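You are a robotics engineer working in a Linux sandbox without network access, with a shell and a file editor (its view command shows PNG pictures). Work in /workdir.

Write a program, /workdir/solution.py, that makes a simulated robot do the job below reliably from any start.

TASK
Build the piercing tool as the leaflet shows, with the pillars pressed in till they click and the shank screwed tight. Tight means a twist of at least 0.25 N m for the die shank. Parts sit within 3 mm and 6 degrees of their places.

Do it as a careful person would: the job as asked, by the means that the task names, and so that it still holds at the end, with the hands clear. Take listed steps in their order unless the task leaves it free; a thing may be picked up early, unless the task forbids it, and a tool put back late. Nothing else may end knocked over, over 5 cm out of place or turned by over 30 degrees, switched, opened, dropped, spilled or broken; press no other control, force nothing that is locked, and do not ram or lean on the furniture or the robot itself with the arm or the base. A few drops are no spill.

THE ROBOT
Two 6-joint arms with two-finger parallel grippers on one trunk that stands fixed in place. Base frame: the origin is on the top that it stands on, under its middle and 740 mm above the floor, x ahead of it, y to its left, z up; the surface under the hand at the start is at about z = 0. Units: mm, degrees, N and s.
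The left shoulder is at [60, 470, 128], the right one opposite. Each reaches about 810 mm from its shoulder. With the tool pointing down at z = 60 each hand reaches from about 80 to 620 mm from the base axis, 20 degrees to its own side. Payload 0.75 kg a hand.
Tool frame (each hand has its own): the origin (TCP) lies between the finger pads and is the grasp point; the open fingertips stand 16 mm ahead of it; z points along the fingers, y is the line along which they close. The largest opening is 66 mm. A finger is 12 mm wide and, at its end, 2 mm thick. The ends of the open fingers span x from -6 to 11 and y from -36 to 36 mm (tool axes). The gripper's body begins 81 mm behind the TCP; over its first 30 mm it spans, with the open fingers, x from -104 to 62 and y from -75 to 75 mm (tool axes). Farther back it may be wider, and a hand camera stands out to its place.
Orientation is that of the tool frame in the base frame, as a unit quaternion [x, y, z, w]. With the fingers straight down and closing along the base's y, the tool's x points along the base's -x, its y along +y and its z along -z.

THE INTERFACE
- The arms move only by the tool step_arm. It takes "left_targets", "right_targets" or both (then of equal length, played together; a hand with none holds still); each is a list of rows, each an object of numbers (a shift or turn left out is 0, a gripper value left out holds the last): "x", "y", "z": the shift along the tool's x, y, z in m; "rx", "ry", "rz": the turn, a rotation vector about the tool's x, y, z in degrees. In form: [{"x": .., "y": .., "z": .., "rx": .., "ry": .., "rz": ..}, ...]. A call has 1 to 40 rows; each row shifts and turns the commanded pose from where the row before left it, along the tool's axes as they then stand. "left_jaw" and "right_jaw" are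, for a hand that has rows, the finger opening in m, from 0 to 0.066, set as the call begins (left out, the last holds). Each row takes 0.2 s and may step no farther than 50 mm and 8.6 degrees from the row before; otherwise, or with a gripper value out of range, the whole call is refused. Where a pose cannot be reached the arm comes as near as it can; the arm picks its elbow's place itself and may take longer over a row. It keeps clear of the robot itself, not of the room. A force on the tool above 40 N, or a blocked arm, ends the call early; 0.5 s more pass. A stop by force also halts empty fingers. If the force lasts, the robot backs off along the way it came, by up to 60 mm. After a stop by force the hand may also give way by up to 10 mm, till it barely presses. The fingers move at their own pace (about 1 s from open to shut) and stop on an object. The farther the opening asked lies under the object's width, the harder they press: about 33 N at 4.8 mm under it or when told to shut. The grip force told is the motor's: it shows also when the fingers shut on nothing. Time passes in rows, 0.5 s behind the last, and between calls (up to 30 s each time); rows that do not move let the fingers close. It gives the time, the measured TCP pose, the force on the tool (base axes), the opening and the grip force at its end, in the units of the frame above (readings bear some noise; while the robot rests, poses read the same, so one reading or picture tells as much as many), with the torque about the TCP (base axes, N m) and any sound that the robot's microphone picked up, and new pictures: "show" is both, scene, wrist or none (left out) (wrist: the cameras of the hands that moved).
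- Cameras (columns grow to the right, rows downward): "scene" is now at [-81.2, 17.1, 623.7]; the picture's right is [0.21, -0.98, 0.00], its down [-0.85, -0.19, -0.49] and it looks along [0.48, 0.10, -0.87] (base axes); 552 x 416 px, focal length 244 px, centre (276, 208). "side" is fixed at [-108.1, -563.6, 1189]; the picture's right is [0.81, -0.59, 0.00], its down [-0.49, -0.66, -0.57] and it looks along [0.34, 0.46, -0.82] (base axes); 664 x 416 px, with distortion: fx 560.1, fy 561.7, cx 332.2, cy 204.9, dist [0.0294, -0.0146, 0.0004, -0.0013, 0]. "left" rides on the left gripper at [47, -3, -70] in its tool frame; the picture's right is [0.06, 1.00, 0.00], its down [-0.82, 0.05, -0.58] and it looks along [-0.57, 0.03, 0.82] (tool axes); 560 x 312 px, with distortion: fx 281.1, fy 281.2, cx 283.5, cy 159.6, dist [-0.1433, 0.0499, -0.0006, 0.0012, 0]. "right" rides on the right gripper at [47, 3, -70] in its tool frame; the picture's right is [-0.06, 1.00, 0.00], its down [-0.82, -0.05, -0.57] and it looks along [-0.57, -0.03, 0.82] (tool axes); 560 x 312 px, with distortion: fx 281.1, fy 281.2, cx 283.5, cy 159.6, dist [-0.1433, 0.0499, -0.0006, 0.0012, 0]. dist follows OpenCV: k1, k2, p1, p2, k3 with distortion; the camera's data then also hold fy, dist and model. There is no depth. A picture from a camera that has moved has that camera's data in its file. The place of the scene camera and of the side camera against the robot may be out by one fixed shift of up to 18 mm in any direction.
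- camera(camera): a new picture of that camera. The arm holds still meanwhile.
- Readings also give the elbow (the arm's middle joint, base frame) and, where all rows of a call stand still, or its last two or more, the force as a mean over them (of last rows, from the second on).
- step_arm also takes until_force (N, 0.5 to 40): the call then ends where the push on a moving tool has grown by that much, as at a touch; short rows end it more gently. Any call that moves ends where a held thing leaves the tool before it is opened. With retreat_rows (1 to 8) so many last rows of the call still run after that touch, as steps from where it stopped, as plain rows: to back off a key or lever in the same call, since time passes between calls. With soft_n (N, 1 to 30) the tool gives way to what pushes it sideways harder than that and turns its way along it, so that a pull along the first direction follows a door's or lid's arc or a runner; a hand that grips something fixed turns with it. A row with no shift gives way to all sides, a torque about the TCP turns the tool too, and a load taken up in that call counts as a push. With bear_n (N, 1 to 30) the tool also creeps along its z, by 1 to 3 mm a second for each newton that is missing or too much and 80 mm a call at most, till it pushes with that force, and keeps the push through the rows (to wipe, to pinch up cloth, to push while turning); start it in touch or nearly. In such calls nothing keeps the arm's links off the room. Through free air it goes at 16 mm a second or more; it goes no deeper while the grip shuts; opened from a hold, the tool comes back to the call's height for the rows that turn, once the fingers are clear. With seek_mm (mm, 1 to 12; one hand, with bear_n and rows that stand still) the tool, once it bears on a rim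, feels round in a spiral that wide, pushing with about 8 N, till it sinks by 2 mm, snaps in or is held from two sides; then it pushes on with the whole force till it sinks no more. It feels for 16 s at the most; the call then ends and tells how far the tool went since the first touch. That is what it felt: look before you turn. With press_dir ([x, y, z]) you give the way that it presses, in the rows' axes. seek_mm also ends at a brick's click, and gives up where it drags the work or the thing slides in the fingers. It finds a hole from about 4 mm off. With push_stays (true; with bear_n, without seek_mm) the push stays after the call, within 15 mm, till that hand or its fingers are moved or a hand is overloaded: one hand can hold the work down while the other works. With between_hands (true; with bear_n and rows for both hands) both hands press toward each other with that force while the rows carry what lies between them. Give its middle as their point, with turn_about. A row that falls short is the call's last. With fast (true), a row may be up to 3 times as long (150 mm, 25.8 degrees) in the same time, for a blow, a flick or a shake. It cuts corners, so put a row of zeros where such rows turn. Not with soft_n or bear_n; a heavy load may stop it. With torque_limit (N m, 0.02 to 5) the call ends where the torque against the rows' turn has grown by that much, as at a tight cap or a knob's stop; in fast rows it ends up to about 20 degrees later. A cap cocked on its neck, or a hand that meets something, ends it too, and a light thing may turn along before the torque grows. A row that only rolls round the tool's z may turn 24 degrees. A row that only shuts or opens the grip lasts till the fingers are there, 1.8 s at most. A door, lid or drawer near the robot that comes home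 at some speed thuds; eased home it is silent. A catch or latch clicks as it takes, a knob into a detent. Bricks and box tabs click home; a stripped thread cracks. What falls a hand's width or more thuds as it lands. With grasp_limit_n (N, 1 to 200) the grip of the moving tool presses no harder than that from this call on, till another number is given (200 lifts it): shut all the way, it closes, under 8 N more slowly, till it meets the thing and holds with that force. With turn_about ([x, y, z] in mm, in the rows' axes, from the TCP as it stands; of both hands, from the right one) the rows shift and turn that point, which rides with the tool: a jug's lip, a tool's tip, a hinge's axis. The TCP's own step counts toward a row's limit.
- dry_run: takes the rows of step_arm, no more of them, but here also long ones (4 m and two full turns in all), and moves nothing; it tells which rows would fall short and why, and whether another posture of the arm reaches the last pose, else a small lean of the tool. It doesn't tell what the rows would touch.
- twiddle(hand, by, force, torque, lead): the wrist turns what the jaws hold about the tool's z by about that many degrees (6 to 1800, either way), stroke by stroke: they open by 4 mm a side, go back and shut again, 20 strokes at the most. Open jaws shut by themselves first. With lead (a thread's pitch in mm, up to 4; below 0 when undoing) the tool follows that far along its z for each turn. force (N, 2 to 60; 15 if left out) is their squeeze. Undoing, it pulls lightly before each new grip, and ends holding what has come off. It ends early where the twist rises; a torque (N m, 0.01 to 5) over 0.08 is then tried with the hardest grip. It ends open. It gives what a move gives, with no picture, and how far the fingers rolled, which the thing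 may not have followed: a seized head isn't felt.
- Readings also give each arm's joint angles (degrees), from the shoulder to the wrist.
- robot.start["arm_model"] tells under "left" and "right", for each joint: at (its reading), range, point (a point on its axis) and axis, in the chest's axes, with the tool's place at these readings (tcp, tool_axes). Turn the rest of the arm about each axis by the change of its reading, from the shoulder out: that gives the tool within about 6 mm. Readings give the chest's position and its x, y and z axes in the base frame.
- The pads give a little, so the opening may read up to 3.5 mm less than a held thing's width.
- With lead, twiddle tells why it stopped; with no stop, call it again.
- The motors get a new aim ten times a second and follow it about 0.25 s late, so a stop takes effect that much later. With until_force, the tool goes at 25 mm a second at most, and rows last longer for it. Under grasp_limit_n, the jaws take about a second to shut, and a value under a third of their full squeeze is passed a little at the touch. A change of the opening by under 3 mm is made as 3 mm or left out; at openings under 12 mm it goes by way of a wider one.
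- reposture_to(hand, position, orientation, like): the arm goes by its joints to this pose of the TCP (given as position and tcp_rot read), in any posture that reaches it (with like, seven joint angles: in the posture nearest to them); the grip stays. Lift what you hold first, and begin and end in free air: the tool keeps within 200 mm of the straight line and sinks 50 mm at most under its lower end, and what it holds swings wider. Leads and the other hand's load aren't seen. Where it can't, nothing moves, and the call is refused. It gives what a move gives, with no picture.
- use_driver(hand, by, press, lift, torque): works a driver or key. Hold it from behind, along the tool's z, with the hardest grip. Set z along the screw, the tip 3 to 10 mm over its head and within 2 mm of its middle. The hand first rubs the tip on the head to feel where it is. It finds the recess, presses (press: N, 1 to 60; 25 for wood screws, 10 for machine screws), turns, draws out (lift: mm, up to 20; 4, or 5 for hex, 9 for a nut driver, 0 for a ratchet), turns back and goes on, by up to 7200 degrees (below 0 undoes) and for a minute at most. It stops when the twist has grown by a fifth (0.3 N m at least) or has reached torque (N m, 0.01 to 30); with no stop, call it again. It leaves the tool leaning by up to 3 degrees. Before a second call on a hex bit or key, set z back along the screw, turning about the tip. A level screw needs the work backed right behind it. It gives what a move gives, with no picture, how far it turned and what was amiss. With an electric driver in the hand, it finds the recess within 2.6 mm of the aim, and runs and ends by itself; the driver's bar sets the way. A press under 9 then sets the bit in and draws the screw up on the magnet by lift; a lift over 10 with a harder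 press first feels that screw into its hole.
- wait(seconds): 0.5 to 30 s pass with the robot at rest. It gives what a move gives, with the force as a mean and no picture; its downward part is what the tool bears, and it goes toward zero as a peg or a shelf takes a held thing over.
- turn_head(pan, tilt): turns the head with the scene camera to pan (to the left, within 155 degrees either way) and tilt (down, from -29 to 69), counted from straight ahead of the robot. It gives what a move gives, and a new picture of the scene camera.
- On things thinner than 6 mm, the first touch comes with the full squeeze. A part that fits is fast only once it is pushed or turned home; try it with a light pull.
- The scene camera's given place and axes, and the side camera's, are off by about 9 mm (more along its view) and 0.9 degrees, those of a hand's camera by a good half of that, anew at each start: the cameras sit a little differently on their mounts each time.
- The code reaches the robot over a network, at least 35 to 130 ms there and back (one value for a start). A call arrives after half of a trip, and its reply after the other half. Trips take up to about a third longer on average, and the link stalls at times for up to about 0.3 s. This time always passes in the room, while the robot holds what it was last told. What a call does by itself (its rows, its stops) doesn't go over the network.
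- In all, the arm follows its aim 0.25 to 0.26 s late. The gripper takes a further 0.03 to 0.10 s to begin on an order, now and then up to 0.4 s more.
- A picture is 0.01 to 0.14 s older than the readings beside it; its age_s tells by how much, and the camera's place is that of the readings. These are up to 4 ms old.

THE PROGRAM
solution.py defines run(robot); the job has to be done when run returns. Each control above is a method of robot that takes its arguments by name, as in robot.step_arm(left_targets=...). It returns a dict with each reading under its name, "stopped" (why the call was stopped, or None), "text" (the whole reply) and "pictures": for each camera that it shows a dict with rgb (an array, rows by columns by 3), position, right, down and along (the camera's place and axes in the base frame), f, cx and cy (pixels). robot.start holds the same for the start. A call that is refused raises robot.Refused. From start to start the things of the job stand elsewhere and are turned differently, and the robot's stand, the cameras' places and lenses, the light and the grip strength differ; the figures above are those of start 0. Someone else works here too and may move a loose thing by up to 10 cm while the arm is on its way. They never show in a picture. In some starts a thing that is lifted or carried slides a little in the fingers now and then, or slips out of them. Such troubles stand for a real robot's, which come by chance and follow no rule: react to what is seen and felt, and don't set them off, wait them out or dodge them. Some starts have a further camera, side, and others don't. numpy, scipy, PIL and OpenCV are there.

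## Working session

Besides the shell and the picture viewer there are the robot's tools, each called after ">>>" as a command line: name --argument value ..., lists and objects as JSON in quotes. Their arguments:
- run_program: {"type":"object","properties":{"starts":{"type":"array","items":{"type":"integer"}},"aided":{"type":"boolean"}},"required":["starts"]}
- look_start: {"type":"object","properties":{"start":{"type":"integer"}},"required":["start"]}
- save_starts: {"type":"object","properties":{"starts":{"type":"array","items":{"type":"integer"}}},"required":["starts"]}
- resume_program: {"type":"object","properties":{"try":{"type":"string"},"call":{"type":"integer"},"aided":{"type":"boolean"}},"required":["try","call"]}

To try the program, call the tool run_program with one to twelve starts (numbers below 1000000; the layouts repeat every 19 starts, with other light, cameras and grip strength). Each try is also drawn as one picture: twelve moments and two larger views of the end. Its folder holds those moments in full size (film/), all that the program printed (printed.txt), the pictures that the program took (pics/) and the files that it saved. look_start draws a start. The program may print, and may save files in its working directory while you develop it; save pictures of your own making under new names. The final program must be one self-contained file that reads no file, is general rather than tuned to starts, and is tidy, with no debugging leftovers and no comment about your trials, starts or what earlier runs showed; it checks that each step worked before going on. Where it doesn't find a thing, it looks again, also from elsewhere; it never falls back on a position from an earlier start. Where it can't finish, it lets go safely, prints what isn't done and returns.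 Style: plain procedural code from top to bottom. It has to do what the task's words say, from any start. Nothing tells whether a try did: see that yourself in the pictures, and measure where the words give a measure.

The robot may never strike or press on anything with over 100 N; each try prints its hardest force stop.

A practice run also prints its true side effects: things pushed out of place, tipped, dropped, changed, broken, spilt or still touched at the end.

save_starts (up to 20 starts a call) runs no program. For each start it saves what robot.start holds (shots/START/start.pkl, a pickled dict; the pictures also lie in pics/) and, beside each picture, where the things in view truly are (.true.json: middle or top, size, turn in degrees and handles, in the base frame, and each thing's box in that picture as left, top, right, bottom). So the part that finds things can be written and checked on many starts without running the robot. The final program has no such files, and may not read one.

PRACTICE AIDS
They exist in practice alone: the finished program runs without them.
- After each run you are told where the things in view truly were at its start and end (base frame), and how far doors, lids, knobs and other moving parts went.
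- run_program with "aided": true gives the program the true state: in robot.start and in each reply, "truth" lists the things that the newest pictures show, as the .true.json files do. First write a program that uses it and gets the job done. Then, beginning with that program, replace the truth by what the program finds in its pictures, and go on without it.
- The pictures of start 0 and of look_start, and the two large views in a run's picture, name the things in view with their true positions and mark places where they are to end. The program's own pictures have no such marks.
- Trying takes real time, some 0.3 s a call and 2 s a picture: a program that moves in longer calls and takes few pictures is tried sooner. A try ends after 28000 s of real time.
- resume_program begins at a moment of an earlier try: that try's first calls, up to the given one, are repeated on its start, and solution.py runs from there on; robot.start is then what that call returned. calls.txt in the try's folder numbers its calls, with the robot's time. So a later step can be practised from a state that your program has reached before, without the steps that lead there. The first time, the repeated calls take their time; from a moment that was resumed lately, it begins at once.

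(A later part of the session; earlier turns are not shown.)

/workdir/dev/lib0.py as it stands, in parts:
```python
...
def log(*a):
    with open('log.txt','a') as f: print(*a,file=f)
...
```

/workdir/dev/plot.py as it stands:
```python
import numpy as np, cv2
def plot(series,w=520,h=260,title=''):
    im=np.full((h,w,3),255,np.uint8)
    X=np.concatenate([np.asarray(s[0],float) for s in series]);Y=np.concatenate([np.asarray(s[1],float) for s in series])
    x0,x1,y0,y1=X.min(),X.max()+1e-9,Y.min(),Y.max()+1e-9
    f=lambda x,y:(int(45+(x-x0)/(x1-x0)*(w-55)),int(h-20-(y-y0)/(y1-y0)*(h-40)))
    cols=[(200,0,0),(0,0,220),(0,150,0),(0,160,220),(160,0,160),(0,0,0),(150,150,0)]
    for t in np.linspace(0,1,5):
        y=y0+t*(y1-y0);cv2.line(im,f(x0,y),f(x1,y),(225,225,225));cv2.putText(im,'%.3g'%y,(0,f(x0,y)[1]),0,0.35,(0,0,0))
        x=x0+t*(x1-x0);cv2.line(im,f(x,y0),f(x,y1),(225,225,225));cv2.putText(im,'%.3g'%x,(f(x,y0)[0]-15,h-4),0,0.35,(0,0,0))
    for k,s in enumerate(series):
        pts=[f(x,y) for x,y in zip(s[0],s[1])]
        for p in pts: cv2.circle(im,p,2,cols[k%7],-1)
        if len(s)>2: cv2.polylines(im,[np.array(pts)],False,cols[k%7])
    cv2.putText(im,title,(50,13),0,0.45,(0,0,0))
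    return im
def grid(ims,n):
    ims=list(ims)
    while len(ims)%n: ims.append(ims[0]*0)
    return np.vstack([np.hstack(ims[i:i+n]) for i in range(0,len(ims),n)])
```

```bash
cd /workdir; ls; ls dev runs v; cat dev/lib0.py; cat dev/vis0.py
```

```text
dev
pics
runs
shots
solution.py
start0
v
dev:
geo.py
kin.py
lib0.py
m1.pkl
m1.py
m2.pkl
m2.py
m3.py
plot.py
vis0.py

runs:
002_start1
003_start3
004_start3
005_start3
006_start0
006_start3
007_start0
008_start1
009_start1
010_start2

v:
a.png
b.png
c.png
m0.png
m12.png
m18.png
m6.png
import numpy as np, cv2, time, pickle
from scipy.spatial.transform import Rotation as Rot
np.set_printoptions(suppress=True,precision=2,linewidth=170)
DOWN = np.array([[-1.,0,0],[0,1,0],[0,0,-1]])
def Rz(d): return Rot.from_euler('z',d,degrees=True).as_matrix()
def Ry(d): return Rot.from_euler('y',d,degrees=True).as_matrix()
def Rx(d): return Rot.from_euler('x',d,degrees=True).as_matrix()
SH={'left':np.array([60,470,128.]),'right':np.array([60,-470,128.])}
SG={'left':np.array([-1,1,1,-1,1,-1.]),'right':np.ones(6)}
def fk(h,q):
    q=np.array(q)*SG[h]
    R=Rz(q[0])@Ry(q[1]);p=SH[h]+R@[59.55,0,300]
    R=R@Ry(q[2]);p=p+R@[0,0,300]
    R=R@Rz(q[3])@Ry(q[4])@Rz(q[5])
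    return p+R@[0,0,199.7],R
def ik(h,p,R):
    w=p-R[:,2]*199.7-SH[h]
    a=np.arctan2(w[1],w[0]);r=np.hypot(w[0],w[1]);d=np.linalg.norm(w)
    L1=np.hypot(59.55,300);L2=300;o=np.arctan2(59.55,300)
    c=(d*d-L1*L1-L2*L2)/(2*L1*L2)
    if abs(c)>1: return None
    e=np.arccos(c)
    s=np.arctan2(r,w[2])-np.arctan2(L2*np.sin(e),L1+L2*np.cos(e))-o
    q=np.degrees([a,s,e+o])
    M=(Rz(q[0])@Ry(q[1]+q[2])).T@R
    return np.r_[q,Rot.from_matrix(M).as_euler('ZYZ',degrees=True)]*SG[h]
def joints(r,h): return np.delete(np.array(r[h+'_joint angles']),2)
def pose(r,h): return np.array(r[h+'_position'],float), Rot.from_quat(r[h+'_tcp_rot']).as_matrix()
def rows_to(p0,R0,p1,R1,mm=40,deg=8,nmin=1):
    rv=Rot.from_matrix(R0.T@R1).as_rotvec(degrees=True)
    n=int(max(nmin,np.ceil(np.linalg.norm(p1-p0)/mm),np.ceil(np.linalg.norm(rv)/deg)))
    out=[];R=R0
    for i in range(n):
        d=R.T@(p1-p0)/n/1000
        out.append(dict(x=d[0],y=d[1],z=d[2],rx=rv[0]/n,ry=rv[1]/n,rz=rv[2]/n))
        R=R@Rot.from_rotvec(rv/n,degrees=True).as_matrix()
    return [{k:float(v) for k,v in o.items()} for o in out]
class S: pass
def init(robot):
    S.robot=robot; S.r=robot.start; S.cmd={h:pose(robot.start,h) for h in('left','right')}; S.log=[]
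def go(h,p,R,jaw=None,mm=40,deg=8,tag='',rest=0,**kw):
    p=np.array(p,float)
    if ik(h,p,R) is None:
        print('unreachable',h,p); return None
    rows=rows_to(*S.cmd[h],p,R,mm,deg)+[{}]*rest
    while rows:
        a={h+'_targets':rows[:40]}; rows=rows[40:]
        if jaw is not None: a[h+'_jaw']=jaw/1000
        S.r=S.robot.step_arm(**a,**kw)
    S.cmd[h]=(p,R)
    q,Q=pose(S.r,h)
    log(h,tag,'t',S.r['time'],'cmd',p.round(1),'err',(q-p).round(1),'dq',joints(S.r,h)-ik(h,p,R),'F',S.r[h+'_wrist_force'],'w',S.r[h+'_grip_width'],S.r['stopped'],[S.r[k] for k in S.r if 'reach' in k])
    S.log.append(dict(h=h,cmd=(p,R),r=S.r,tag=tag))
    if any('reach' in k for k in S.r): S.cmd[h]=(q,Q)
    return S.r
def log(*a):
    with open('log.txt','a') as f: print(*a,file=f)
def rep(h,p,R):
    S.r=S.robot.reposture_to(hand=h,position=[float(v) for v in p],orientation=Rot.from_matrix(R).as_quat().tolist())
    S.cmd[h]=(np.array(p,float),R)
    S.log.append(dict(h=h,cmd=S.cmd[h],r=S.r,tag='rep'))
def wait(h,s=0.5,tag='wait'):
    S.r=S.robot.wait(seconds=s); S.log.append(dict(h=h,cmd=S.cmd[h],r=S.r,tag=tag))
    q,Q=pose(S.r,h)
    log(h,tag,'t',S.r['time'],'err',(q-S.cmd[h][0]).round(1),'dq',joints(S.r,h)-ik(h,*S.cmd[h]),'F',S.r[h+'_wrist_force'],S.r[h+'_moment'])
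import numpy as np, cv2
from scipy.spatial.transform import Rotation as Rot
def frame(p=(0,0,0),R=None):
    T=np.eye(4);T[:3,3]=p
    if R is not None: T[:3,:3]=R
    return T
def rz(d):
    c,s=np.cos(np.radians(d)),np.sin(np.radians(d));return np.array([[c,-s,0],[s,c,0],[0,0,1]])
def inv(T): return frame(-T[:3,:3].T@T[:3,3],T[:3,:3].T)
def app(T,P): return np.asarray(P)@T[:3,:3].T+T[:3,3]
def twist(v): return frame(v[:3],Rot.from_rotvec(v[3:6],degrees=True).as_matrix())
def untwist(T): return np.r_[T[:3,3],Rot.from_matrix(T[:3,:3]).as_rotvec(degrees=True)]
def view(p):
    img=cv2.GaussianBlur(p['rgb'].astype(np.float32),(0,0),0.6)
    return dict(T=frame(p['position'],np.array([p['right'],p['down'],p['along']]).T),f=np.array([p['f'],p.get('fy',p['f'])]),c=np.array([p['cx'],p['cy']]),dist=np.array(p.get('dist',np.zeros(5))),rgb=p['rgb'],img=img+12,free=np.ones(img.shape[:2],np.uint8))
def pix(v,Q):
    z=np.maximum(Q[:,2],5);x=Q[:,0]/z;y=Q[:,1]/z;r=x*x+y*y;k1,k2,p1,p2,_=v['dist']
    s=1+r*(k1+k2*r)
    return np.c_[x*s+2*p1*x*y+p2*(r+2*x*x),y*s+p1*(r+2*y*y)+2*p2*x*y]*v['f']+v['c']
def ring(x,y,r,z,n):
    a=(np.arange(n)+.5)*2*np.pi/n;c,s=np.cos(a),np.sin(a)
    return np.c_[x+r*c,y+r*s,z+0*a,-s,c,0*a]
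def seg(a,b,n):
    a,b=np.array(a,float),np.array(b,float);t=(np.arange(n)[:,None]+.5)/n
    return np.c_[a+t*(b-a),np.tile((b-a)/np.linalg.norm(b-a),(n,1))]
def edges(shape,eye):
    E=[]
    for s in shape:
        if s[0]=='box':
            _,a,b,z0,z1,c,x0=s
            for z in (z0,z1):
                for k in (1,-1):
                    E+=[seg((x0-a+c,k*b,z),(x0+a-c,k*b,z),s_n(a)),seg((x0+k*a,c-b,z),(x0+k*a,b-c,z),s_n(b))]
        elif s[0]=='hole':
            E.append(ring(*s[1:5],24))
        else:
            _,x,y,r,z0,z1,c=s
            E+=[ring(x,y,r-c,z1,20),ring(x,y,r,z0,20)]
            if c>0: E.append(ring(x,y,r,z1-c,20))
            d=eye[:2]-(x,y);a=np.arctan2(d[1],d[0]);b=np.arccos(min(1,r/np.linalg.norm(d)))
            for k in (1,-1):
                u=(x+r*np.cos(a+k*b),y+r*np.sin(a+k*b))
                E.append(seg((*u,z0),(*u,z1-c),s_n((z1-z0)/2)))
    return np.vstack(E)
def s_n(a): return 20 if a>35 else 12 if a>14 else 6
def hidden(shape,P,eye,grow=-0.25):
    D=eye-P;out=np.zeros(len(P),bool);D=np.where(abs(D)<1e-9,1e-9,D)
    for s in shape:
        if s[0]=='hole': continue
        z0,z1=(s[3],s[4]) if s[0]=='box' else (s[4],s[5]-s[6]*0.8)
        ta,tb=(z0-grow-P[:,2])/D[:,2],(z1+grow-P[:,2])/D[:,2]
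        lo,hi=np.maximum(np.minimum(ta,tb),0),np.minimum(np.maximum(ta,tb),1)
        if s[0]=='box':
            for k,h,o in ((0,s[1]+grow,s[6]),(1,s[2]+grow,0)):
                ta,tb=(o-h-P[:,k])/D[:,k],(o+h-P[:,k])/D[:,k]
                lo,hi=np.maximum(lo,np.minimum(ta,tb)),np.minimum(hi,np.maximum(ta,tb))
            out|=lo<hi
        else:
            q=P[:,:2]-s[1:3];d=D[:,:2];t=np.clip(-(q*d).sum(1)/(d*d).sum(1),lo,hi)
            out|=(lo<hi)&(np.linalg.norm(q+t[:,None]*d,axis=1)<s[3]+grow)
    return out
def samples(v,Tc,things,i):
    """visible edge samples of thing i: index, pixels, normals"""
    shape,T=things[i];E=edges(shape,app(inv(T),Tc[:3,3]));P=app(T,E[:,:3]);M=inv(Tc)
    u=pix(v,app(M,P));t=pix(v,app(M,P+0.2*E[:,3:]@T[:3,:3].T))-u
    n=t[:,::-1]*[1,-1]/(np.linalg.norm(t,axis=1)[:,None]+1e-9)
    h,w=v['free'].shape
    ok=(app(M,P)[:,2]>20)&(u[:,0]>4)&(u[:,0]<w-5)&(u[:,1]>4)&(u[:,1]<h-5)
    k=np.flatnonzero(ok);ok[k]=v['free'][u[k,1].round().astype(int),u[k,0].round().astype(int)]>0
    if ok.any():
        for j,(s,U) in enumerate(things):
            k=np.flatnonzero(ok);W=inv(U)
            ok[k]=~hidden(s,app(W,P[k]),app(W,Tc[:3,3]),-0.25 if j==i else -0.1)
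    k=np.flatnonzero(ok)
    return k,E[k],u[k],n[k]
def profile(v,u,n,reach):
    s=np.arange(-reach-1,reach+1.01,0.5)
    q=(u[:,None]+s[:,None]*n[:,None]).astype(np.float32)
    I=cv2.remap(v['img'],q[...,0],q[...,1],cv2.INTER_LINEAR,borderMode=cv2.BORDER_REPLICATE)
    mid=len(s)//2;g=(I[:,2:]-I[:,:-2])/I[:,mid-4:mid+5].mean(1)[:,None];m=g.mean(2)
    return s[1:-1],np.sqrt(m*m+6*((g-m[...,None])**2).mean(2))
def match(v,u,n,sig):
    s,g=profile(v,u,n,np.ceil(2.5*sig))
    peak=(g[:,1:-1]>=g[:,2:])&(g[:,1:-1]>g[:,:-2])
    sc=np.where(peak,np.minimum(g[:,1:-1],0.12)*np.exp(-0.5*(s[1:-1]/sig/1.3)**2),0)
    j=sc.argmax(1)+1;r=np.arange(len(u));a,b,c=g[r,j-1],g[r,j],g[r,j+1]
    d=s[j]+0.25*np.clip((a-c)/np.minimum(a-2*b+c,-1e-9),-1,1)
    return d,np.where(sc.max(1)>0,np.clip((b-0.012)/0.06,0,1),0)
def shift_search(v,u,n,reach):
    A=np.log(v['img']);gx=cv2.Sobel(A,cv2.CV_32F,1,0)/8;gy=cv2.Sobel(A,cv2.CV_32F,0,1)/8
    h,w=v['free'].shape;acc=np.zeros((2*reach+1,)*2,np.float32);b=(np.round(np.arctan2(n[:,1],n[:,0])/np.pi*8)%8).astype(int)
    for k in range(8):
        g=gx*np.cos(k*np.pi/8)+gy*np.sin(k*np.pi/8);m=g.mean(2)
        G=np.minimum(np.sqrt(m*m+6*((g-m[...,None])**2).mean(2)),0.07)*v['free']
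        G=np.pad(cv2.GaussianBlur(G,(0,0),1.3),reach)
        for x,y in u[b==k].round().astype(int): acc+=G[y:y+2*reach+1,x:x+2*reach+1]
    y,x=np.unravel_index(acc.argmax(),acc.shape)
    return np.array([x,y])-reach,acc.max()/len(u)
def fit_camera(v,Tc,things,use,sigs=(4,4,3,2,2,1.5,1,1,1),prior=(10,10,10,3,3,3)):
    T0=Tc.copy()
    for sig in sigs:
        S=[samples(v,Tc,things,i) for i in use]
        P=np.vstack([app(things[i][1],s[1][:,:3]) for i,s in zip(use,S)]);u=np.vstack([s[2] for s in S]);n=np.vstack([s[3] for s in S])
        if len(P)<10: return Tc,0,np.eye(6)*100
        d,w=match(v,u,n,sig);Q=app(inv(Tc),P)
        J=np.array([((pix(v,app(inv(twist(e*1e-2)),Q))-u)*n).sum(1)/1e-2 for e in np.eye(6)]).T
        x=np.zeros(6);W0=np.diag(1/np.square(prior));x0=untwist(inv(Tc)@T0)
        for it in range(4):
            W=w/(1+((d-J@x)/(0.5*sig))**2)**2/(0.6*sig)**2
            H=J.T@(W[:,None]*J)+W0;x=np.linalg.solve(H,J.T@(W*d)+W0@x0)
        Tc=Tc@twist(x)
    return Tc,float(np.mean(w*(abs(d-J@x)<0.9))),np.linalg.inv(H)
def overlay(v,Tc,things,z=2,crop=None):
    im=cv2.resize((255*(v['rgb'][:,:,::-1]/255.)**0.75).astype(np.uint8),None,fx=z,fy=z,interpolation=cv2.INTER_CUBIC)
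    for i in range(len(things)):
        for q in samples(v,Tc,things,i)[2]:
            cv2.circle(im,tuple((((q+.5)*z-.5)*8).round().astype(int)),7,(0,0,255),-1,cv2.LINE_AA,3)
    return im
G=dict(shoe_c=8,px=66,pr=9.5,dx=32,dy=12,dr=5.5,bx=15,br=8.5,bdr=5.5,sr=4.5,sdr=5.5,plr=13.5,plh=4.3,plz=10,studr=5,
  spr=14.5,spi=9.5,bur=13,bui=9.5,buf=4,buc=1,btc=1.5,bti=4,pur=4,puh=7,shr=13,shf=8,shc=2.5,rka=55,rkb=40,rkz=22,rkx=0,pic=2.5,doc=1.2,rk3=40,rk3r=4.5,leg=12,legz=7)
def shapes(g):
    g=type('G',(),g);pm=(1,-1)
    return {
 'die shoe':[('box',92,42,0,24,g.shoe_c,0)]+[('hole',k*g.px,0,g.pr,24) for k in pm]+[('hole',k*g.dx,k*g.dy,g.dr,24) for k in pm],
 'die block':[('box',42,25,0,16,3,0)]+[('hole',k*g.bx,0,g.br,16) for k in pm]+[('hole',k*g.dx,k*g.dy,g.bdr,16) for k in pm],
 'stripper bridge':[('box',42,25,g.legz,17,3,0)]+[('hole',k*g.bx,0,g.sr,17) for k in pm]+[('hole',k*g.dx,k*g.dy,g.sdr,17) for k in pm],
 'punch plate':[('box',83,25,0,g.plz,5,0),('cyl',0,0,g.studr,g.plz,34,1)]+[('hole',k*g.px,0,g.plr,g.plz) for k in pm]+[('hole',k*g.bx,0,g.plh,g.plz) for k in pm],
 'die spring':[('cyl',0,0,g.spr,0,40,0),('hole',0,0,g.spi,40)],
 'pillar bush':[('cyl',0,0,16,0,g.buf,0),('cyl',0,0,g.bur,g.buf,23,g.buc),('hole',0,0,g.bui,23)],
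 'die button':[('cyl',0,0,8,0,22,g.btc),('hole',0,0,g.bti,22)],
 'piercing punch':[('cyl',0,0,g.pur,0,38-g.puh,0),('cyl',0,0,6.5,38-g.puh,38,0)],
 'die shank':[('cyl',0,0,22.5,0,g.shf,0),('cyl',0,0,g.shr,g.shf,42,g.shc)],
 'dowel pin':[('cyl',0,0,5,0,50,g.doc)],
 'guide pillar':[('cyl',0,0,9,0,100,g.pic)]}
def truth_things(truth,g):
    SH=shapes(g)
    return [(SH[t['name']],frame([*t['centre'][:2],t['foot_top_z'][0]],rz(t['yaw']))) for t in truth],[t['name'] for t in truth]
G.update(rka=38,rkb=68,rkz=26,rky=0,rkx=0,rk3=48,rk3r=4.5,rkdr=5.5,rkpr=9.5,fk=0,k1=0,cx=0,cy=0,fy=0,bush=23,brz=17,dow=50,pil=100,puz=38,shz=42,butz=22,butr=8,pilr=9,dowr=5,stz=34,stc=1,phr=6.5,bfr=16,sprz=40)
def shapes(g):
    g=type('G',(),g);pm=(1,-1)
    return {
 'rack':[('box',g.rkb,g.rka,0,g.rkz,4,g.rkx)]+[('hole',x,k*23,r,g.rkz) for k in pm for x,r in((0,g.rkdr),(48,g.rkpr),(-g.rk3,g.rk3r))],
 'die shoe':[('box',92,42,0,24,g.shoe_c,0)]+[('hole',k*g.px,0,g.pr,24) for k in pm]+[('hole',k*g.dx,k*g.dy,g.dr,24) for k in pm],
 'die block':[('box',42,25,0,16,3,0)]+[('hole',k*g.bx,0,g.br,16) for k in pm]+[('hole',k*g.dx,k*g.dy,g.bdr,16) for k in pm],
 'stripper bridge':[('box',42,25,g.legz,g.brz,3,0)]+[('hole',k*g.bx,0,g.sr,g.brz) for k in pm]+[('hole',k*g.dx,k*g.dy,g.sdr,g.brz) for k in pm],
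 'punch plate':[('box',83,25,0,g.plz,5,0),('cyl',0,0,g.studr,g.plz,g.stz,g.stc)]+[('hole',k*g.px,0,g.plr,g.plz) for k in pm]+[('hole',k*g.bx,0,g.plh,g.plz) for k in pm],
 'die spring':[('cyl',0,0,g.spr,0,g.sprz,0),('hole',0,0,g.spi,g.sprz)],
 'pillar bush':[('cyl',0,0,g.bfr,0,g.buf,0),('cyl',0,0,g.bur,g.buf,g.bush,g.buc),('hole',0,0,g.bui,g.bush)],
 'die button':[('cyl',0,0,g.butr,0,g.butz,g.btc),('hole',0,0,g.bti,g.butz)],
 'piercing punch':[('cyl',0,0,g.pur,0,g.puz-g.puh,0),('cyl',0,0,g.phr,g.puz-g.puh,g.puz,0)],
 'die shank':[('cyl',0,0,22.5,0,g.shf,0),('cyl',0,0,g.shr,g.shf,g.shz,g.shc)],
 'dowel pin':[('cyl',0,0,g.dowr,0,g.dow,g.doc)],
 'guide pillar':[('cyl',0,0,g.pilr,0,g.pil,g.pic)]}
def truth_things(truth,g):
    SH=shapes(g)
    th=[(SH[t['name']],frame([*t['centre'][:2],t['foot_top_z'][0]],rz(t['yaw']))) for t in truth];names=[t['name'] for t in truth]
    d=[t for t in truth if t['name']=='dowel pin']
    T=frame([*np.mean([t['centre'][:2] for t in d],0),0],rz(d[0]['yaw']+90))
    th.append((SH['rack'],T));names.append('rack')
    th.append((SH['guide pillar'],T@frame([48,-23,6])));names.append('guide pillar')
    return th,names

G.update(px=64,pr=9.2,dr=5.2,plz=12,spr=15,bur=12.5,rka=42,rkz=22,doc=1.5,legz=8,pur=3.6,puh=8,plr=13,rkpr=9.6)
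```

```bash
cd /workdir; cat dev/m1.py; echo ------; cat dev/m3.py; echo -----; cat shots/0/*scene*.true.json 2>/dev/null | head -60; ls shots/0 shots/0/pics
```

```text
from lib0 import *
from plot import *
from vis0 import *
L=pickle.load(open('../runs/008_start1/log.pkl','rb'))
things,names=truth_things(L[3]['r']['truth'],G)
free={}
for h in('left','right'):
    A=np.array([l['r']['pictures'][h]['rgb'].mean(2) for l in L if l['h']==h and h in l['r'].get('pictures',{}) and l['tag']!='jaw'])
    free[h]=cv2.erode((np.percentile(A,90,axis=0)>85).astype(np.uint8),np.ones((7,7)))
out=[];ims=[]
for i,l in enumerate(L):
    h=l['h']
    if h not in l['r'].get('pictures',{}) or l['tag']=='jaw': continue
    v=view(l['r']['pictures'][h]);v['free']=free[h]
    best=None
    for a in (-5,-2.5,0,2.5,5):
        Tc=v['T']@twist([0,0,0,0,0,a])
        S=[samples(v,Tc,things,k) for k in range(len(things))]
        u=np.vstack([s[2] for s in S]);n=np.vstack([s[3] for s in S])
        if len(u)<10: continue
        d,sc=shift_search(v,u,n,30)
        Tc=Tc@twist([0,0,0,np.degrees(d[1]/300),-np.degrees(d[0]/330),0])
        Tc,q,C=fit_camera(v,Tc,things,range(len(things)))
        if best is None or q>best[1]: best=(Tc,q,C)
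    if best is None: continue
    Tc,q,C=best
    Tt=frame(*pose(l['r'],h));E=Tc@inv(v['T'])@Tt
    print(i,h,l['tag'],'q %.2f'%q,'dp',E[:3,3]-Tt[:3,3],'dr',Rot.from_matrix(E[:3,:3]@Tt[:3,:3].T).as_rotvec(degrees=True))
    out.append(dict(i=i,v=v,Tc=Tc,q=q,h=h,r=l['r']))
    if i in (3,4,13,21,74,89): ims.append(overlay(v,Tc,things,1.5))
pickle.dump(out,open('m1.pkl','wb'))
cv2.imwrite('../v/a.png',grid(ims,2))
------
from lib0 import *
from vis0 import *
O,G,poses,names=pickle.load(open('m2.pkl','rb'))
def chain(h,q):
    q=np.array(q)*SG[h];A=[];P=[]
    R=Rz(q[0]);A+=[R[:,2],R[:,1]];P+=[SH[h],SH[h]];R=R@Ry(q[1]);p=SH[h]+R@[59.55,0,300]
    A+=[R[:,1]];P+=[p];R=R@Ry(q[2]);p=p+R@[0,0,300];A+=[R[:,2]];R=R@Rz(q[3]);A+=[R[:,1]];R=R@Ry(q[4]);A+=[R[:,2]];P+=[p]*3
    return np.array(A),np.array(P)
def feats(x,h):
    Tt=frame(*pose(x['r'],h));p,R=Tt[:3,3],Tt[:3,:3];A,P=chain(h,joints(x['r'],h));k=np.pi/180
    J=np.c_[np.cross(A,p-P)*k,A].T
    F={}
    F['joint']=J
    F['base_t']=np.eye(6)[:,:3]
    F['base_r']=np.c_[np.cross(np.eye(3),p-SH[h])*k,np.eye(3)].T
    F['tool_t']=np.r_[R,R*0];F['tool_r']=np.r_[R*0,R]
    F['world_r']=np.eye(6)[:,3:]
    g=np.array([0,0,-1.]);tau=lambda j,ms:sum(m*np.cross(c-P[j],g)@A[j] for m,c in ms)/1000
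    hand=(0.8,P[4]+R[:,2]*90);fore=(0.9,(P[2]+P[4])/2);up=(0.8,(P[1]+P[2])/2+(P[2]-P[1])*.2)
    F['flex']=np.c_[J[:,1]*tau(1,[hand,fore,up]),J[:,2]*tau(2,[hand,fore]),J[:,4]*tau(4,[hand])*5]
    F['link']=np.r_[np.c_[(P[2]-P[1])/300,A[3]],np.zeros((3,2))]
    F['gain']=J*np.radians(joints(x['r'],h)*SG[h]-np.array([-50*SG[h][0]*(1 if h=='left' else -1)*-1,10,90,0,80,0]))
    E=x['Tc']@inv(x['v']['T'])@Tt
    y=np.r_[E[:3,3]-p,Rot.from_matrix(E[:3,:3]@R.T).as_rotvec(degrees=True)]
    return F,y
if __name__=='__main__':
  for h in ('left','right'):
    o=[x for x in O if x['h']==h and x['q']>0.78];D=[feats(x,h) for x in o];w=np.tile([1,1,1,4,4,4.],len(o))
    for use in (['joint','tool_t'],['base_t','world_r','tool_t'],['joint','tool_t','tool_r'],['joint','tool_t','tool_r','base_t'],['joint','tool_t','tool_r','base_t','base_r'],['joint','tool_t','tool_r','base_t','flex'],['joint','tool_t','tool_r','base_t','base_r','flex','link'],['joint','tool_t','tool_r','base_t','base_r','flex','link','gain']):
        X=np.vstack([np.hstack([F[u] for u in use]) for F,y in D]);Y=np.concatenate([y for F,y in D])
        c=np.linalg.solve((X.T*w*w)@X+np.eye(X.shape[1])*0.03,(X.T*w*w)@Y);r=(Y-X@c).reshape(-1,6)
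        print(h,len(o),use,'rms',r.std(0),'\n    ',c.round(1))
-----
shots/0:
pics
start.pkl

shots/0/pics:
000_left.json
000_left.png
000_left.true.json
000_right.json
000_right.png
000_right.true.json
000_scene.json
000_scene.png
000_scene.true.json
000_side.json
000_side.png
000_side.true.json
```

```bash
cd /workdir; cat shots/0/pics/000_scene.true.json | head -40; python - <<'E'
import pickle
O,G,poses,names=pickle.load(open('dev/m2.pkl','rb'))
print({k:round(float(v),2) for k,v in G.items()})
E
cd dev; python m3.py
```

```text
{"time_s": 0.0, "things": [{"name": "die shoe", "centre": [358.0, 71.0, 12.0], "size": [184.0, 84.0, 24.0], "yaw": -94.0, "tilt": 0, "foot_top_z": [0.0, 24.0], "box": [253, 160, 318, 199]}, {"name": "die block", "centre": [142.0, 210.0, 8.0], "size": [84.0, 50.0, 16.0], "yaw": -36.0, "tilt": 0, "foot_top_z": [0.0, 16.0], "box": [202, 217, 238, 250]}, {"name": "stripper bridge", "centre": [462.0, 282.0, 9.0], "size": [84.0, 50.0, 17.0], "yaw": -111.0, "tilt": 0, "foot_top_z": [0.0, 17.0], "box": [216, 133, 245, 155]}, {"name": "punch plate", "centre": [204.0, -118.0, 17.0], "size": [166.0, 50.0, 34.0], "yaw": 91.0, "tilt": 0, "foot_top_z": [0.0, 34.0], "box": [312, 223, 375, 252]}, {"name": "dowel pin", "centre": [354.0, -63.0, 31.0], "size": [10.0, 10.0, 50.0], "yaw": -93.0, "tilt": 0, "foot_top_z": [6.0, 56.0], "box": [328, 178, 334, 187]}, {"name": "die button", "centre": [375.0, 265.0, 11.0], "size": [16.0, 16.0, 22.0], "yaw": -149.0, "tilt": 0, "foot_top_z": [0.0, 22.0], "box": [224, 160, 230, 167]}, {"name": "die spring", "centre": [250.0, 112.0, 20.0], "size": [31.0, 29.0, 40.0], "yaw": -110.0, "tilt": 0, "foot_top_z": [0.0, 40.0], "box": [259, 196, 270, 212]}, {"name": "pillar bush", "centre": [469.0, -263.0, 12.0], "size": [32.0, 32.0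, 23.0], "yaw": 47.0, "tilt": 0, "foot_top_z": [0.0, 23.0], "box": [390, 164, 402, 176]}, {"name": "piercing punch", "centre": [259.0, -99.0, 19.0], "size": [13.0, 13.0, 38.0], "yaw": 97.0, "tilt": 0, "foot_top_z": [0.0, 38.0], "box": [336, 211, 343, 220]}, {"name": "dowel pin", "centre": [352.0, -109.0, 31.0], "size": [10.0, 10.0, 50.0], "yaw": -93.0, "tilt": 0, "foot_top_z": [6.0, 56.0], "box": [344, 181, 350, 191]}, {"name": "die button", "centre": [402.0, -205.0, 11.0], "size": [16.0, 16.0, 22.0], "yaw": -166.0, "tilt": 0, "foot_top_z": [0.0, 22.0], "box": [374, 179, 381, 187]}, {"name": "die spring", "centre": [238.0, 202.0, 20.0], "size": [31.0, 29.0, 40.0], "yaw": 84.0, "tilt": 0, "foot_top_z": [0.0, 40.0], "box": [226, 194, 239, 210]}, {"name": "pillar bush", "centre": [483.0, 6.0, 12.0], "size": [32.0, 32.0, 23.0], "yaw": 105.0, "tilt": 0, "foot_top_z": [0.0, 23.0], "box": [307, 147, 317, 158]}, {"name": "piercing punch", "centre": [499.0, 104.0, 19.0], "size": [13.0, 13.0, 38.0], "yaw": -38.0, "tilt": 0, "foot_top_z": [0.0, 38.0]}, {"name": "die shank", "centre": [228.0, 466.0, 21.0], "size": [46.0, 46.0, 42.0], "yaw": -21.0, "tilt": 0, "foot_top_z": [0.0, 42.0], "box": [138, 181, 157, 198]}, {"name": "guide pillar", "centre": [402.0, -65.0, 56.0], "size": [18.0, 18.0, 100.0], "yaw": -93.0, "tilt": 0, "foot_top_z": [6.0, 106.0], "box": [329, 153, 342, 176]}]}{'shoe_c': 8.0, 'px': 64.25, 'pr': 9.35, 'dx': 32.18, 'dy': 12.04, 'dr': 5.37, 'bx': 15.09, 'br': 8.51, 'bdr': 5.59, 'sr': 4.61, 'sdr': 5.31, 'plr': 13.14, 'plh': 4.45, 'plz': 11.83, 'studr': 4.91, 'spr': 15.26, 'spi': 9.52, 'bur': 12.25, 'bui': 9.42, 'buf': 4.34, 'buc': 1.18, 'btc': 1.3, 'bti': 4.27, 'pur': 3.76, 'puh': 7.79, 'shr': 12.94, 'shf': 7.99, 'shc': 2.0, 'rka': 41.97, 'rkb': 67.94, 'rkz': 21.86,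 'rkx': -0.39, 'pic': 2.86, 'doc': 1.18, 'rk3': 48.29, 'rk3r': 4.75, 'leg': 12.0, 'legz': 7.95, 'rky': 0.0, 'rkdr': 6.11, 'rkpr': 9.9, 'fk': 1.3, 'k1': 0.14, 'cx': -0.45, 'cy': 0.87, 'fy': -0.49, 'bush': 22.76, 'brz': 16.19, 'dow': 50.01, 'pil': 100.08, 'puz': 37.91, 'shz': 41.53, 'butz': 21.74, 'butr': 7.86, 'pilr': 8.9, 'dowr': 4.97, 'stz': 34.08, 'stc': 1.03, 'phr': 6.3, 'bfr': 15.87, 'sprz': 39.66}
left 22 ['joint', 'tool_t'] rms [1.55 1.59 1.12 0.29 0.22 0.44] 
     [ 0.9 -0.5  0.5 -3.6 -0.9 -1.  -4.9  7.3  7.2]
left 22 ['base_t', 'world_r', 'tool_t'] rms [2.87 1.2  1.34 0.85 1.07 0.89] 
     [-3.  -1.9  0.8 -2.8  2.   2.4 -4.3  6.   7.4]
left 22 ['joint', 'tool_t', 'tool_r'] rms [1.47 1.57 1.03 0.24 0.25 0.43] 
     [ 0.9 -0.4  0.4 -3.4 -0.6  0.5 -5.   7.   7.1  0.4 -0.2 -1.5]
left 22 ['joint', 'tool_t', 'tool_r', 'base_t'] rms [0.63 1.05 1.11 0.25 0.22 0.43] 
     [ 1.  -0.2 -0.3 -3.5 -0.3 -0.  -6.7  5.1  6.5  0.3 -0.2 -0.9 -2.4  4.  -2.7]
left 22 ['joint', 'tool_t', 'tool_r', 'base_t', 'base_r'] rms [0.55 0.9  0.68 0.2  0.15 0.43] 
     [ 0.5  0.5 -0.2 -3.4 -0.5 -0.2 -6.   5.3  7.   0.1 -0.1 -0.8 -2.4  3.8 -2.  -0.7 -0.2  0.5]
left 22 ['joint', 'tool_t', 'tool_r', 'base_t', 'flex'] rms [0.61 1.05 1.11 0.25 0.22 0.43] 
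     [ 1.  -0.2 -0.1 -3.5 -0.3  0.  -6.7  5.2  6.3  0.3 -0.2 -0.9 -2.4  4.  -2.9 -0.  -0.6 -0.5]
left 22 ['joint', 'tool_t', 'tool_r', 'base_t', 'base_r', 'flex', 'link'] rms [0.5  0.63 0.52 0.18 0.13 0.42] 
     [ 0.4 -0.1 -0.1 -3.4 -0.4 -0.2 -5.8  4.9  8.3  0.1 -0.1 -0.8 -2.1  4.5 -2.2 -0.8 -0.2  0.4  0.4  0.3  0.6  1.1  1.7]
left 22 ['joint', 'tool_t', 'tool_r', 'base_t', 'base_r', 'flex', 'link', 'gain'] rms [0.55 0.67 0.54 0.17 0.13 0.4 ] 
     [ 0.5 -1.   0.  -3.4 -0.2 -0.2 -5.7  4.8  8.4  0.1 -0.2 -0.8 -0.9  3.4 -2.2 -0.7 -0.2  0.5  2.  -0.6  1.   0.5  0.6  0.3 -0.8  0.2 -0.1  0.1  0. ]
right 26 ['joint', 'tool_t'] rms [1.45 1.37 1.51 0.18 0.12 0.08] 
     [-0.4 -0.4  0.2  2.5 -0.4  1.2 -1.8 -2.5 -0.9]
right 26 ['base_t', 'world_r', 'tool_t'] rms [1.91 0.87 1.22 0.43 0.46 0.56] 
     [-5.4  1.2 -0.4  1.9  1.6 -1.9 -3.  -1.2 -3.2]
right 26 ['joint', 'tool_t', 'tool_r'] rms [1.46 1.34 1.48 0.15 0.15 0.08] 
     [-0.4 -0.4  0.1  2.4 -0.3  1.5 -1.7 -2.5 -0.9 -0.1  0.1 -0.3]
right 26 ['joint', 'tool_t', 'tool_r', 'base_t'] rms [0.51 0.66 0.93 0.13 0.1  0.08] 
     [-0.5  0.3 -0.9  2.4 -0.3  0.7 -2.9 -1.4 -3.2 -0.   0.2  0.3 -4.5 -4.5 -2.6]
right 26 ['joint', 'tool_t', 'tool_r', 'base_t', 'base_r'] rms [0.49 0.68 0.88 0.12 0.1  0.08] 
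     [-0.3  0.3 -0.9  2.5 -0.3  0.7 -3.  -1.4 -3.2 -0.   0.3  0.3 -4.4 -4.8 -2.6 -0.  -0.1 -0.3]
right 26 ['joint', 'tool_t', 'tool_r', 'base_t', 'flex'] rms [0.48 0.56 0.86 0.12 0.11 0.08] 
     [-0.5 -0.1  0.4  2.4 -0.2  0.8 -3.  -1.3 -3.   0.   0.2  0.2 -4.4 -4.2 -3.3  0.3 -3.6  0.2]
right 26 ['joint', 'tool_t', 'tool_r', 'base_t', 'base_r', 'flex', 'link'] rms [0.31 0.51 0.57 0.12 0.09 0.08] 
     [-0.3 -0.4 -0.3  2.4 -0.2  0.6 -3.1 -1.3 -1.9 -0.   0.3  0.4 -5.2 -5.7 -2.6  0.  -0.1 -0.3  0.5 -0.7  0.3  0.8  2.6]
right 26 ['joint', 'tool_t', 'tool_r', 'base_t', 'base_r', 'flex', 'link', 'gain'] rms [0.34 0.47 0.53 0.11 0.08 0.07] 
     [-0.3 -0.4 -0.9  2.4 -0.2  0.7 -3.1 -1.3 -2.2  0.   0.3  0.3 -4.8 -5.  -1.3  0.  -0.1 -0.3  0.9  0.3  1.  -0.8  1.4  0.   0.1  0.5  0.3  0.4 -0. ]
```

View /workdir/start0/pics/000_scene.png

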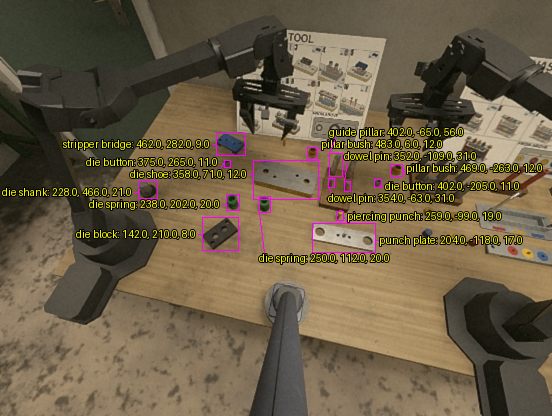

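View /workdir/start0/pics/000_left.png

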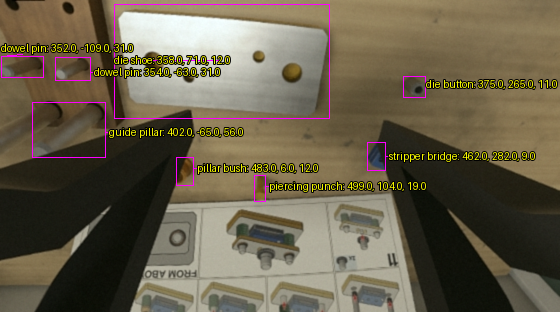

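View /workdir/start0/pics/000_side.png

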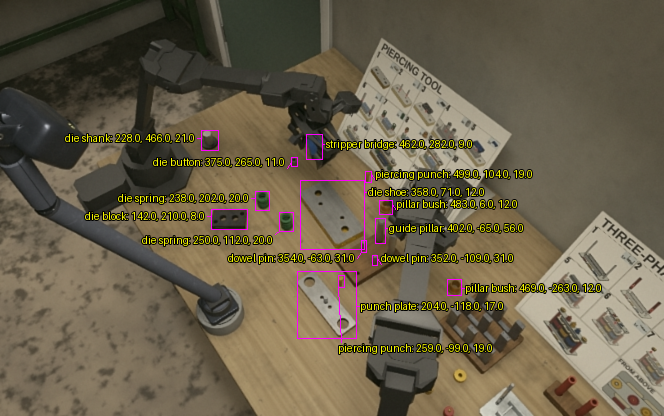

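```bash
cd /workdir/dev; cat plot.py; cat > t.py <<'E'
from lib0 import *
from plot import *
L=pickle.load(open('../runs/008_start1/log.pkl','rb'))
ims=[]
for i in (57,58,59,60,61,62):
    l=L[i];im=l['r']['pictures']['left']['rgb'][:,:,::-1]
    print(i,l['r']['left_grip_width'],l['r']['left_position'])
    ims.append(cv2.resize((255*(im/255.)**0.6).astype(np.uint8),None,fx=1.4,fy=1.4))
cv2.imwrite('../v/a.png',grid(ims,2))
E
python t.py; ls ../runs/005_start3 ../runs/005_start3/pics | head -40
```

```text
import numpy as np, cv2
def plot(series,w=520,h=260,title=''):
    im=np.full((h,w,3),255,np.uint8)
    X=np.concatenate([np.asarray(s[0],float) for s in series]);Y=np.concatenate([np.asarray(s[1],float) for s in series])
    x0,x1,y0,y1=X.min(),X.max()+1e-9,Y.min(),Y.max()+1e-9
    f=lambda x,y:(int(45+(x-x0)/(x1-x0)*(w-55)),int(h-20-(y-y0)/(y1-y0)*(h-40)))
    cols=[(200,0,0),(0,0,220),(0,150,0),(0,160,220),(160,0,160),(0,0,0),(150,150,0)]
    for t in np.linspace(0,1,5):
        y=y0+t*(y1-y0);cv2.line(im,f(x0,y),f(x1,y),(225,225,225));cv2.putText(im,'%.3g'%y,(0,f(x0,y)[1]),0,0.35,(0,0,0))
        x=x0+t*(x1-x0);cv2.line(im,f(x,y0),f(x,y1),(225,225,225));cv2.putText(im,'%.3g'%x,(f(x,y0)[0]-15,h-4),0,0.35,(0,0,0))
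    for k,s in enumerate(series):
        pts=[f(x,y) for x,y in zip(s[0],s[1])]
        for p in pts: cv2.circle(im,p,2,cols[k%7],-1)
        if len(s)>2: cv2.polylines(im,[np.array(pts)],False,cols[k%7])
    cv2.putText(im,title,(50,13),0,0.45,(0,0,0))
    return im
def grid(ims,n):
    ims=list(ims)
    while len(ims)%n: ims.append(ims[0]*0)
    return np.vstack([np.hstack(ims[i:i+n]) for i in range(0,len(ims),n)])
57 66.0 [297.5, 301.6, 237.6]
58 49.9 [297.9, 302.1, 239.0]
59 31.9 [297.9, 302.1, 239.5]
60 18.0 [297.9, 302.1, 239.6]
61 10.0 [297.9, 302.2, 240.1]
62 0.0 [297.9, 302.4, 240.5]
../runs/005_start3:
calls.txt
film
film.png
log.pkl
pics
printed.txt
solution.py

../runs/005_start3/pics:
000_left.json
000_left.png
000_right.json
000_right.png
000_scene.json
000_scene.png
000_side.json
000_side.png
002_left.json
002_left.png
003_left.json
003_left.png
005_left.json
005_left.png
006_left.json
006_left.png
011_left.json
011_left.png
012_left.json
012_left.png
016_left.json
016_left.png
017_left.json
017_left.png
021_left.json
021_left.png
022_left.json
022_left.png
026_left.json
026_left.png
```

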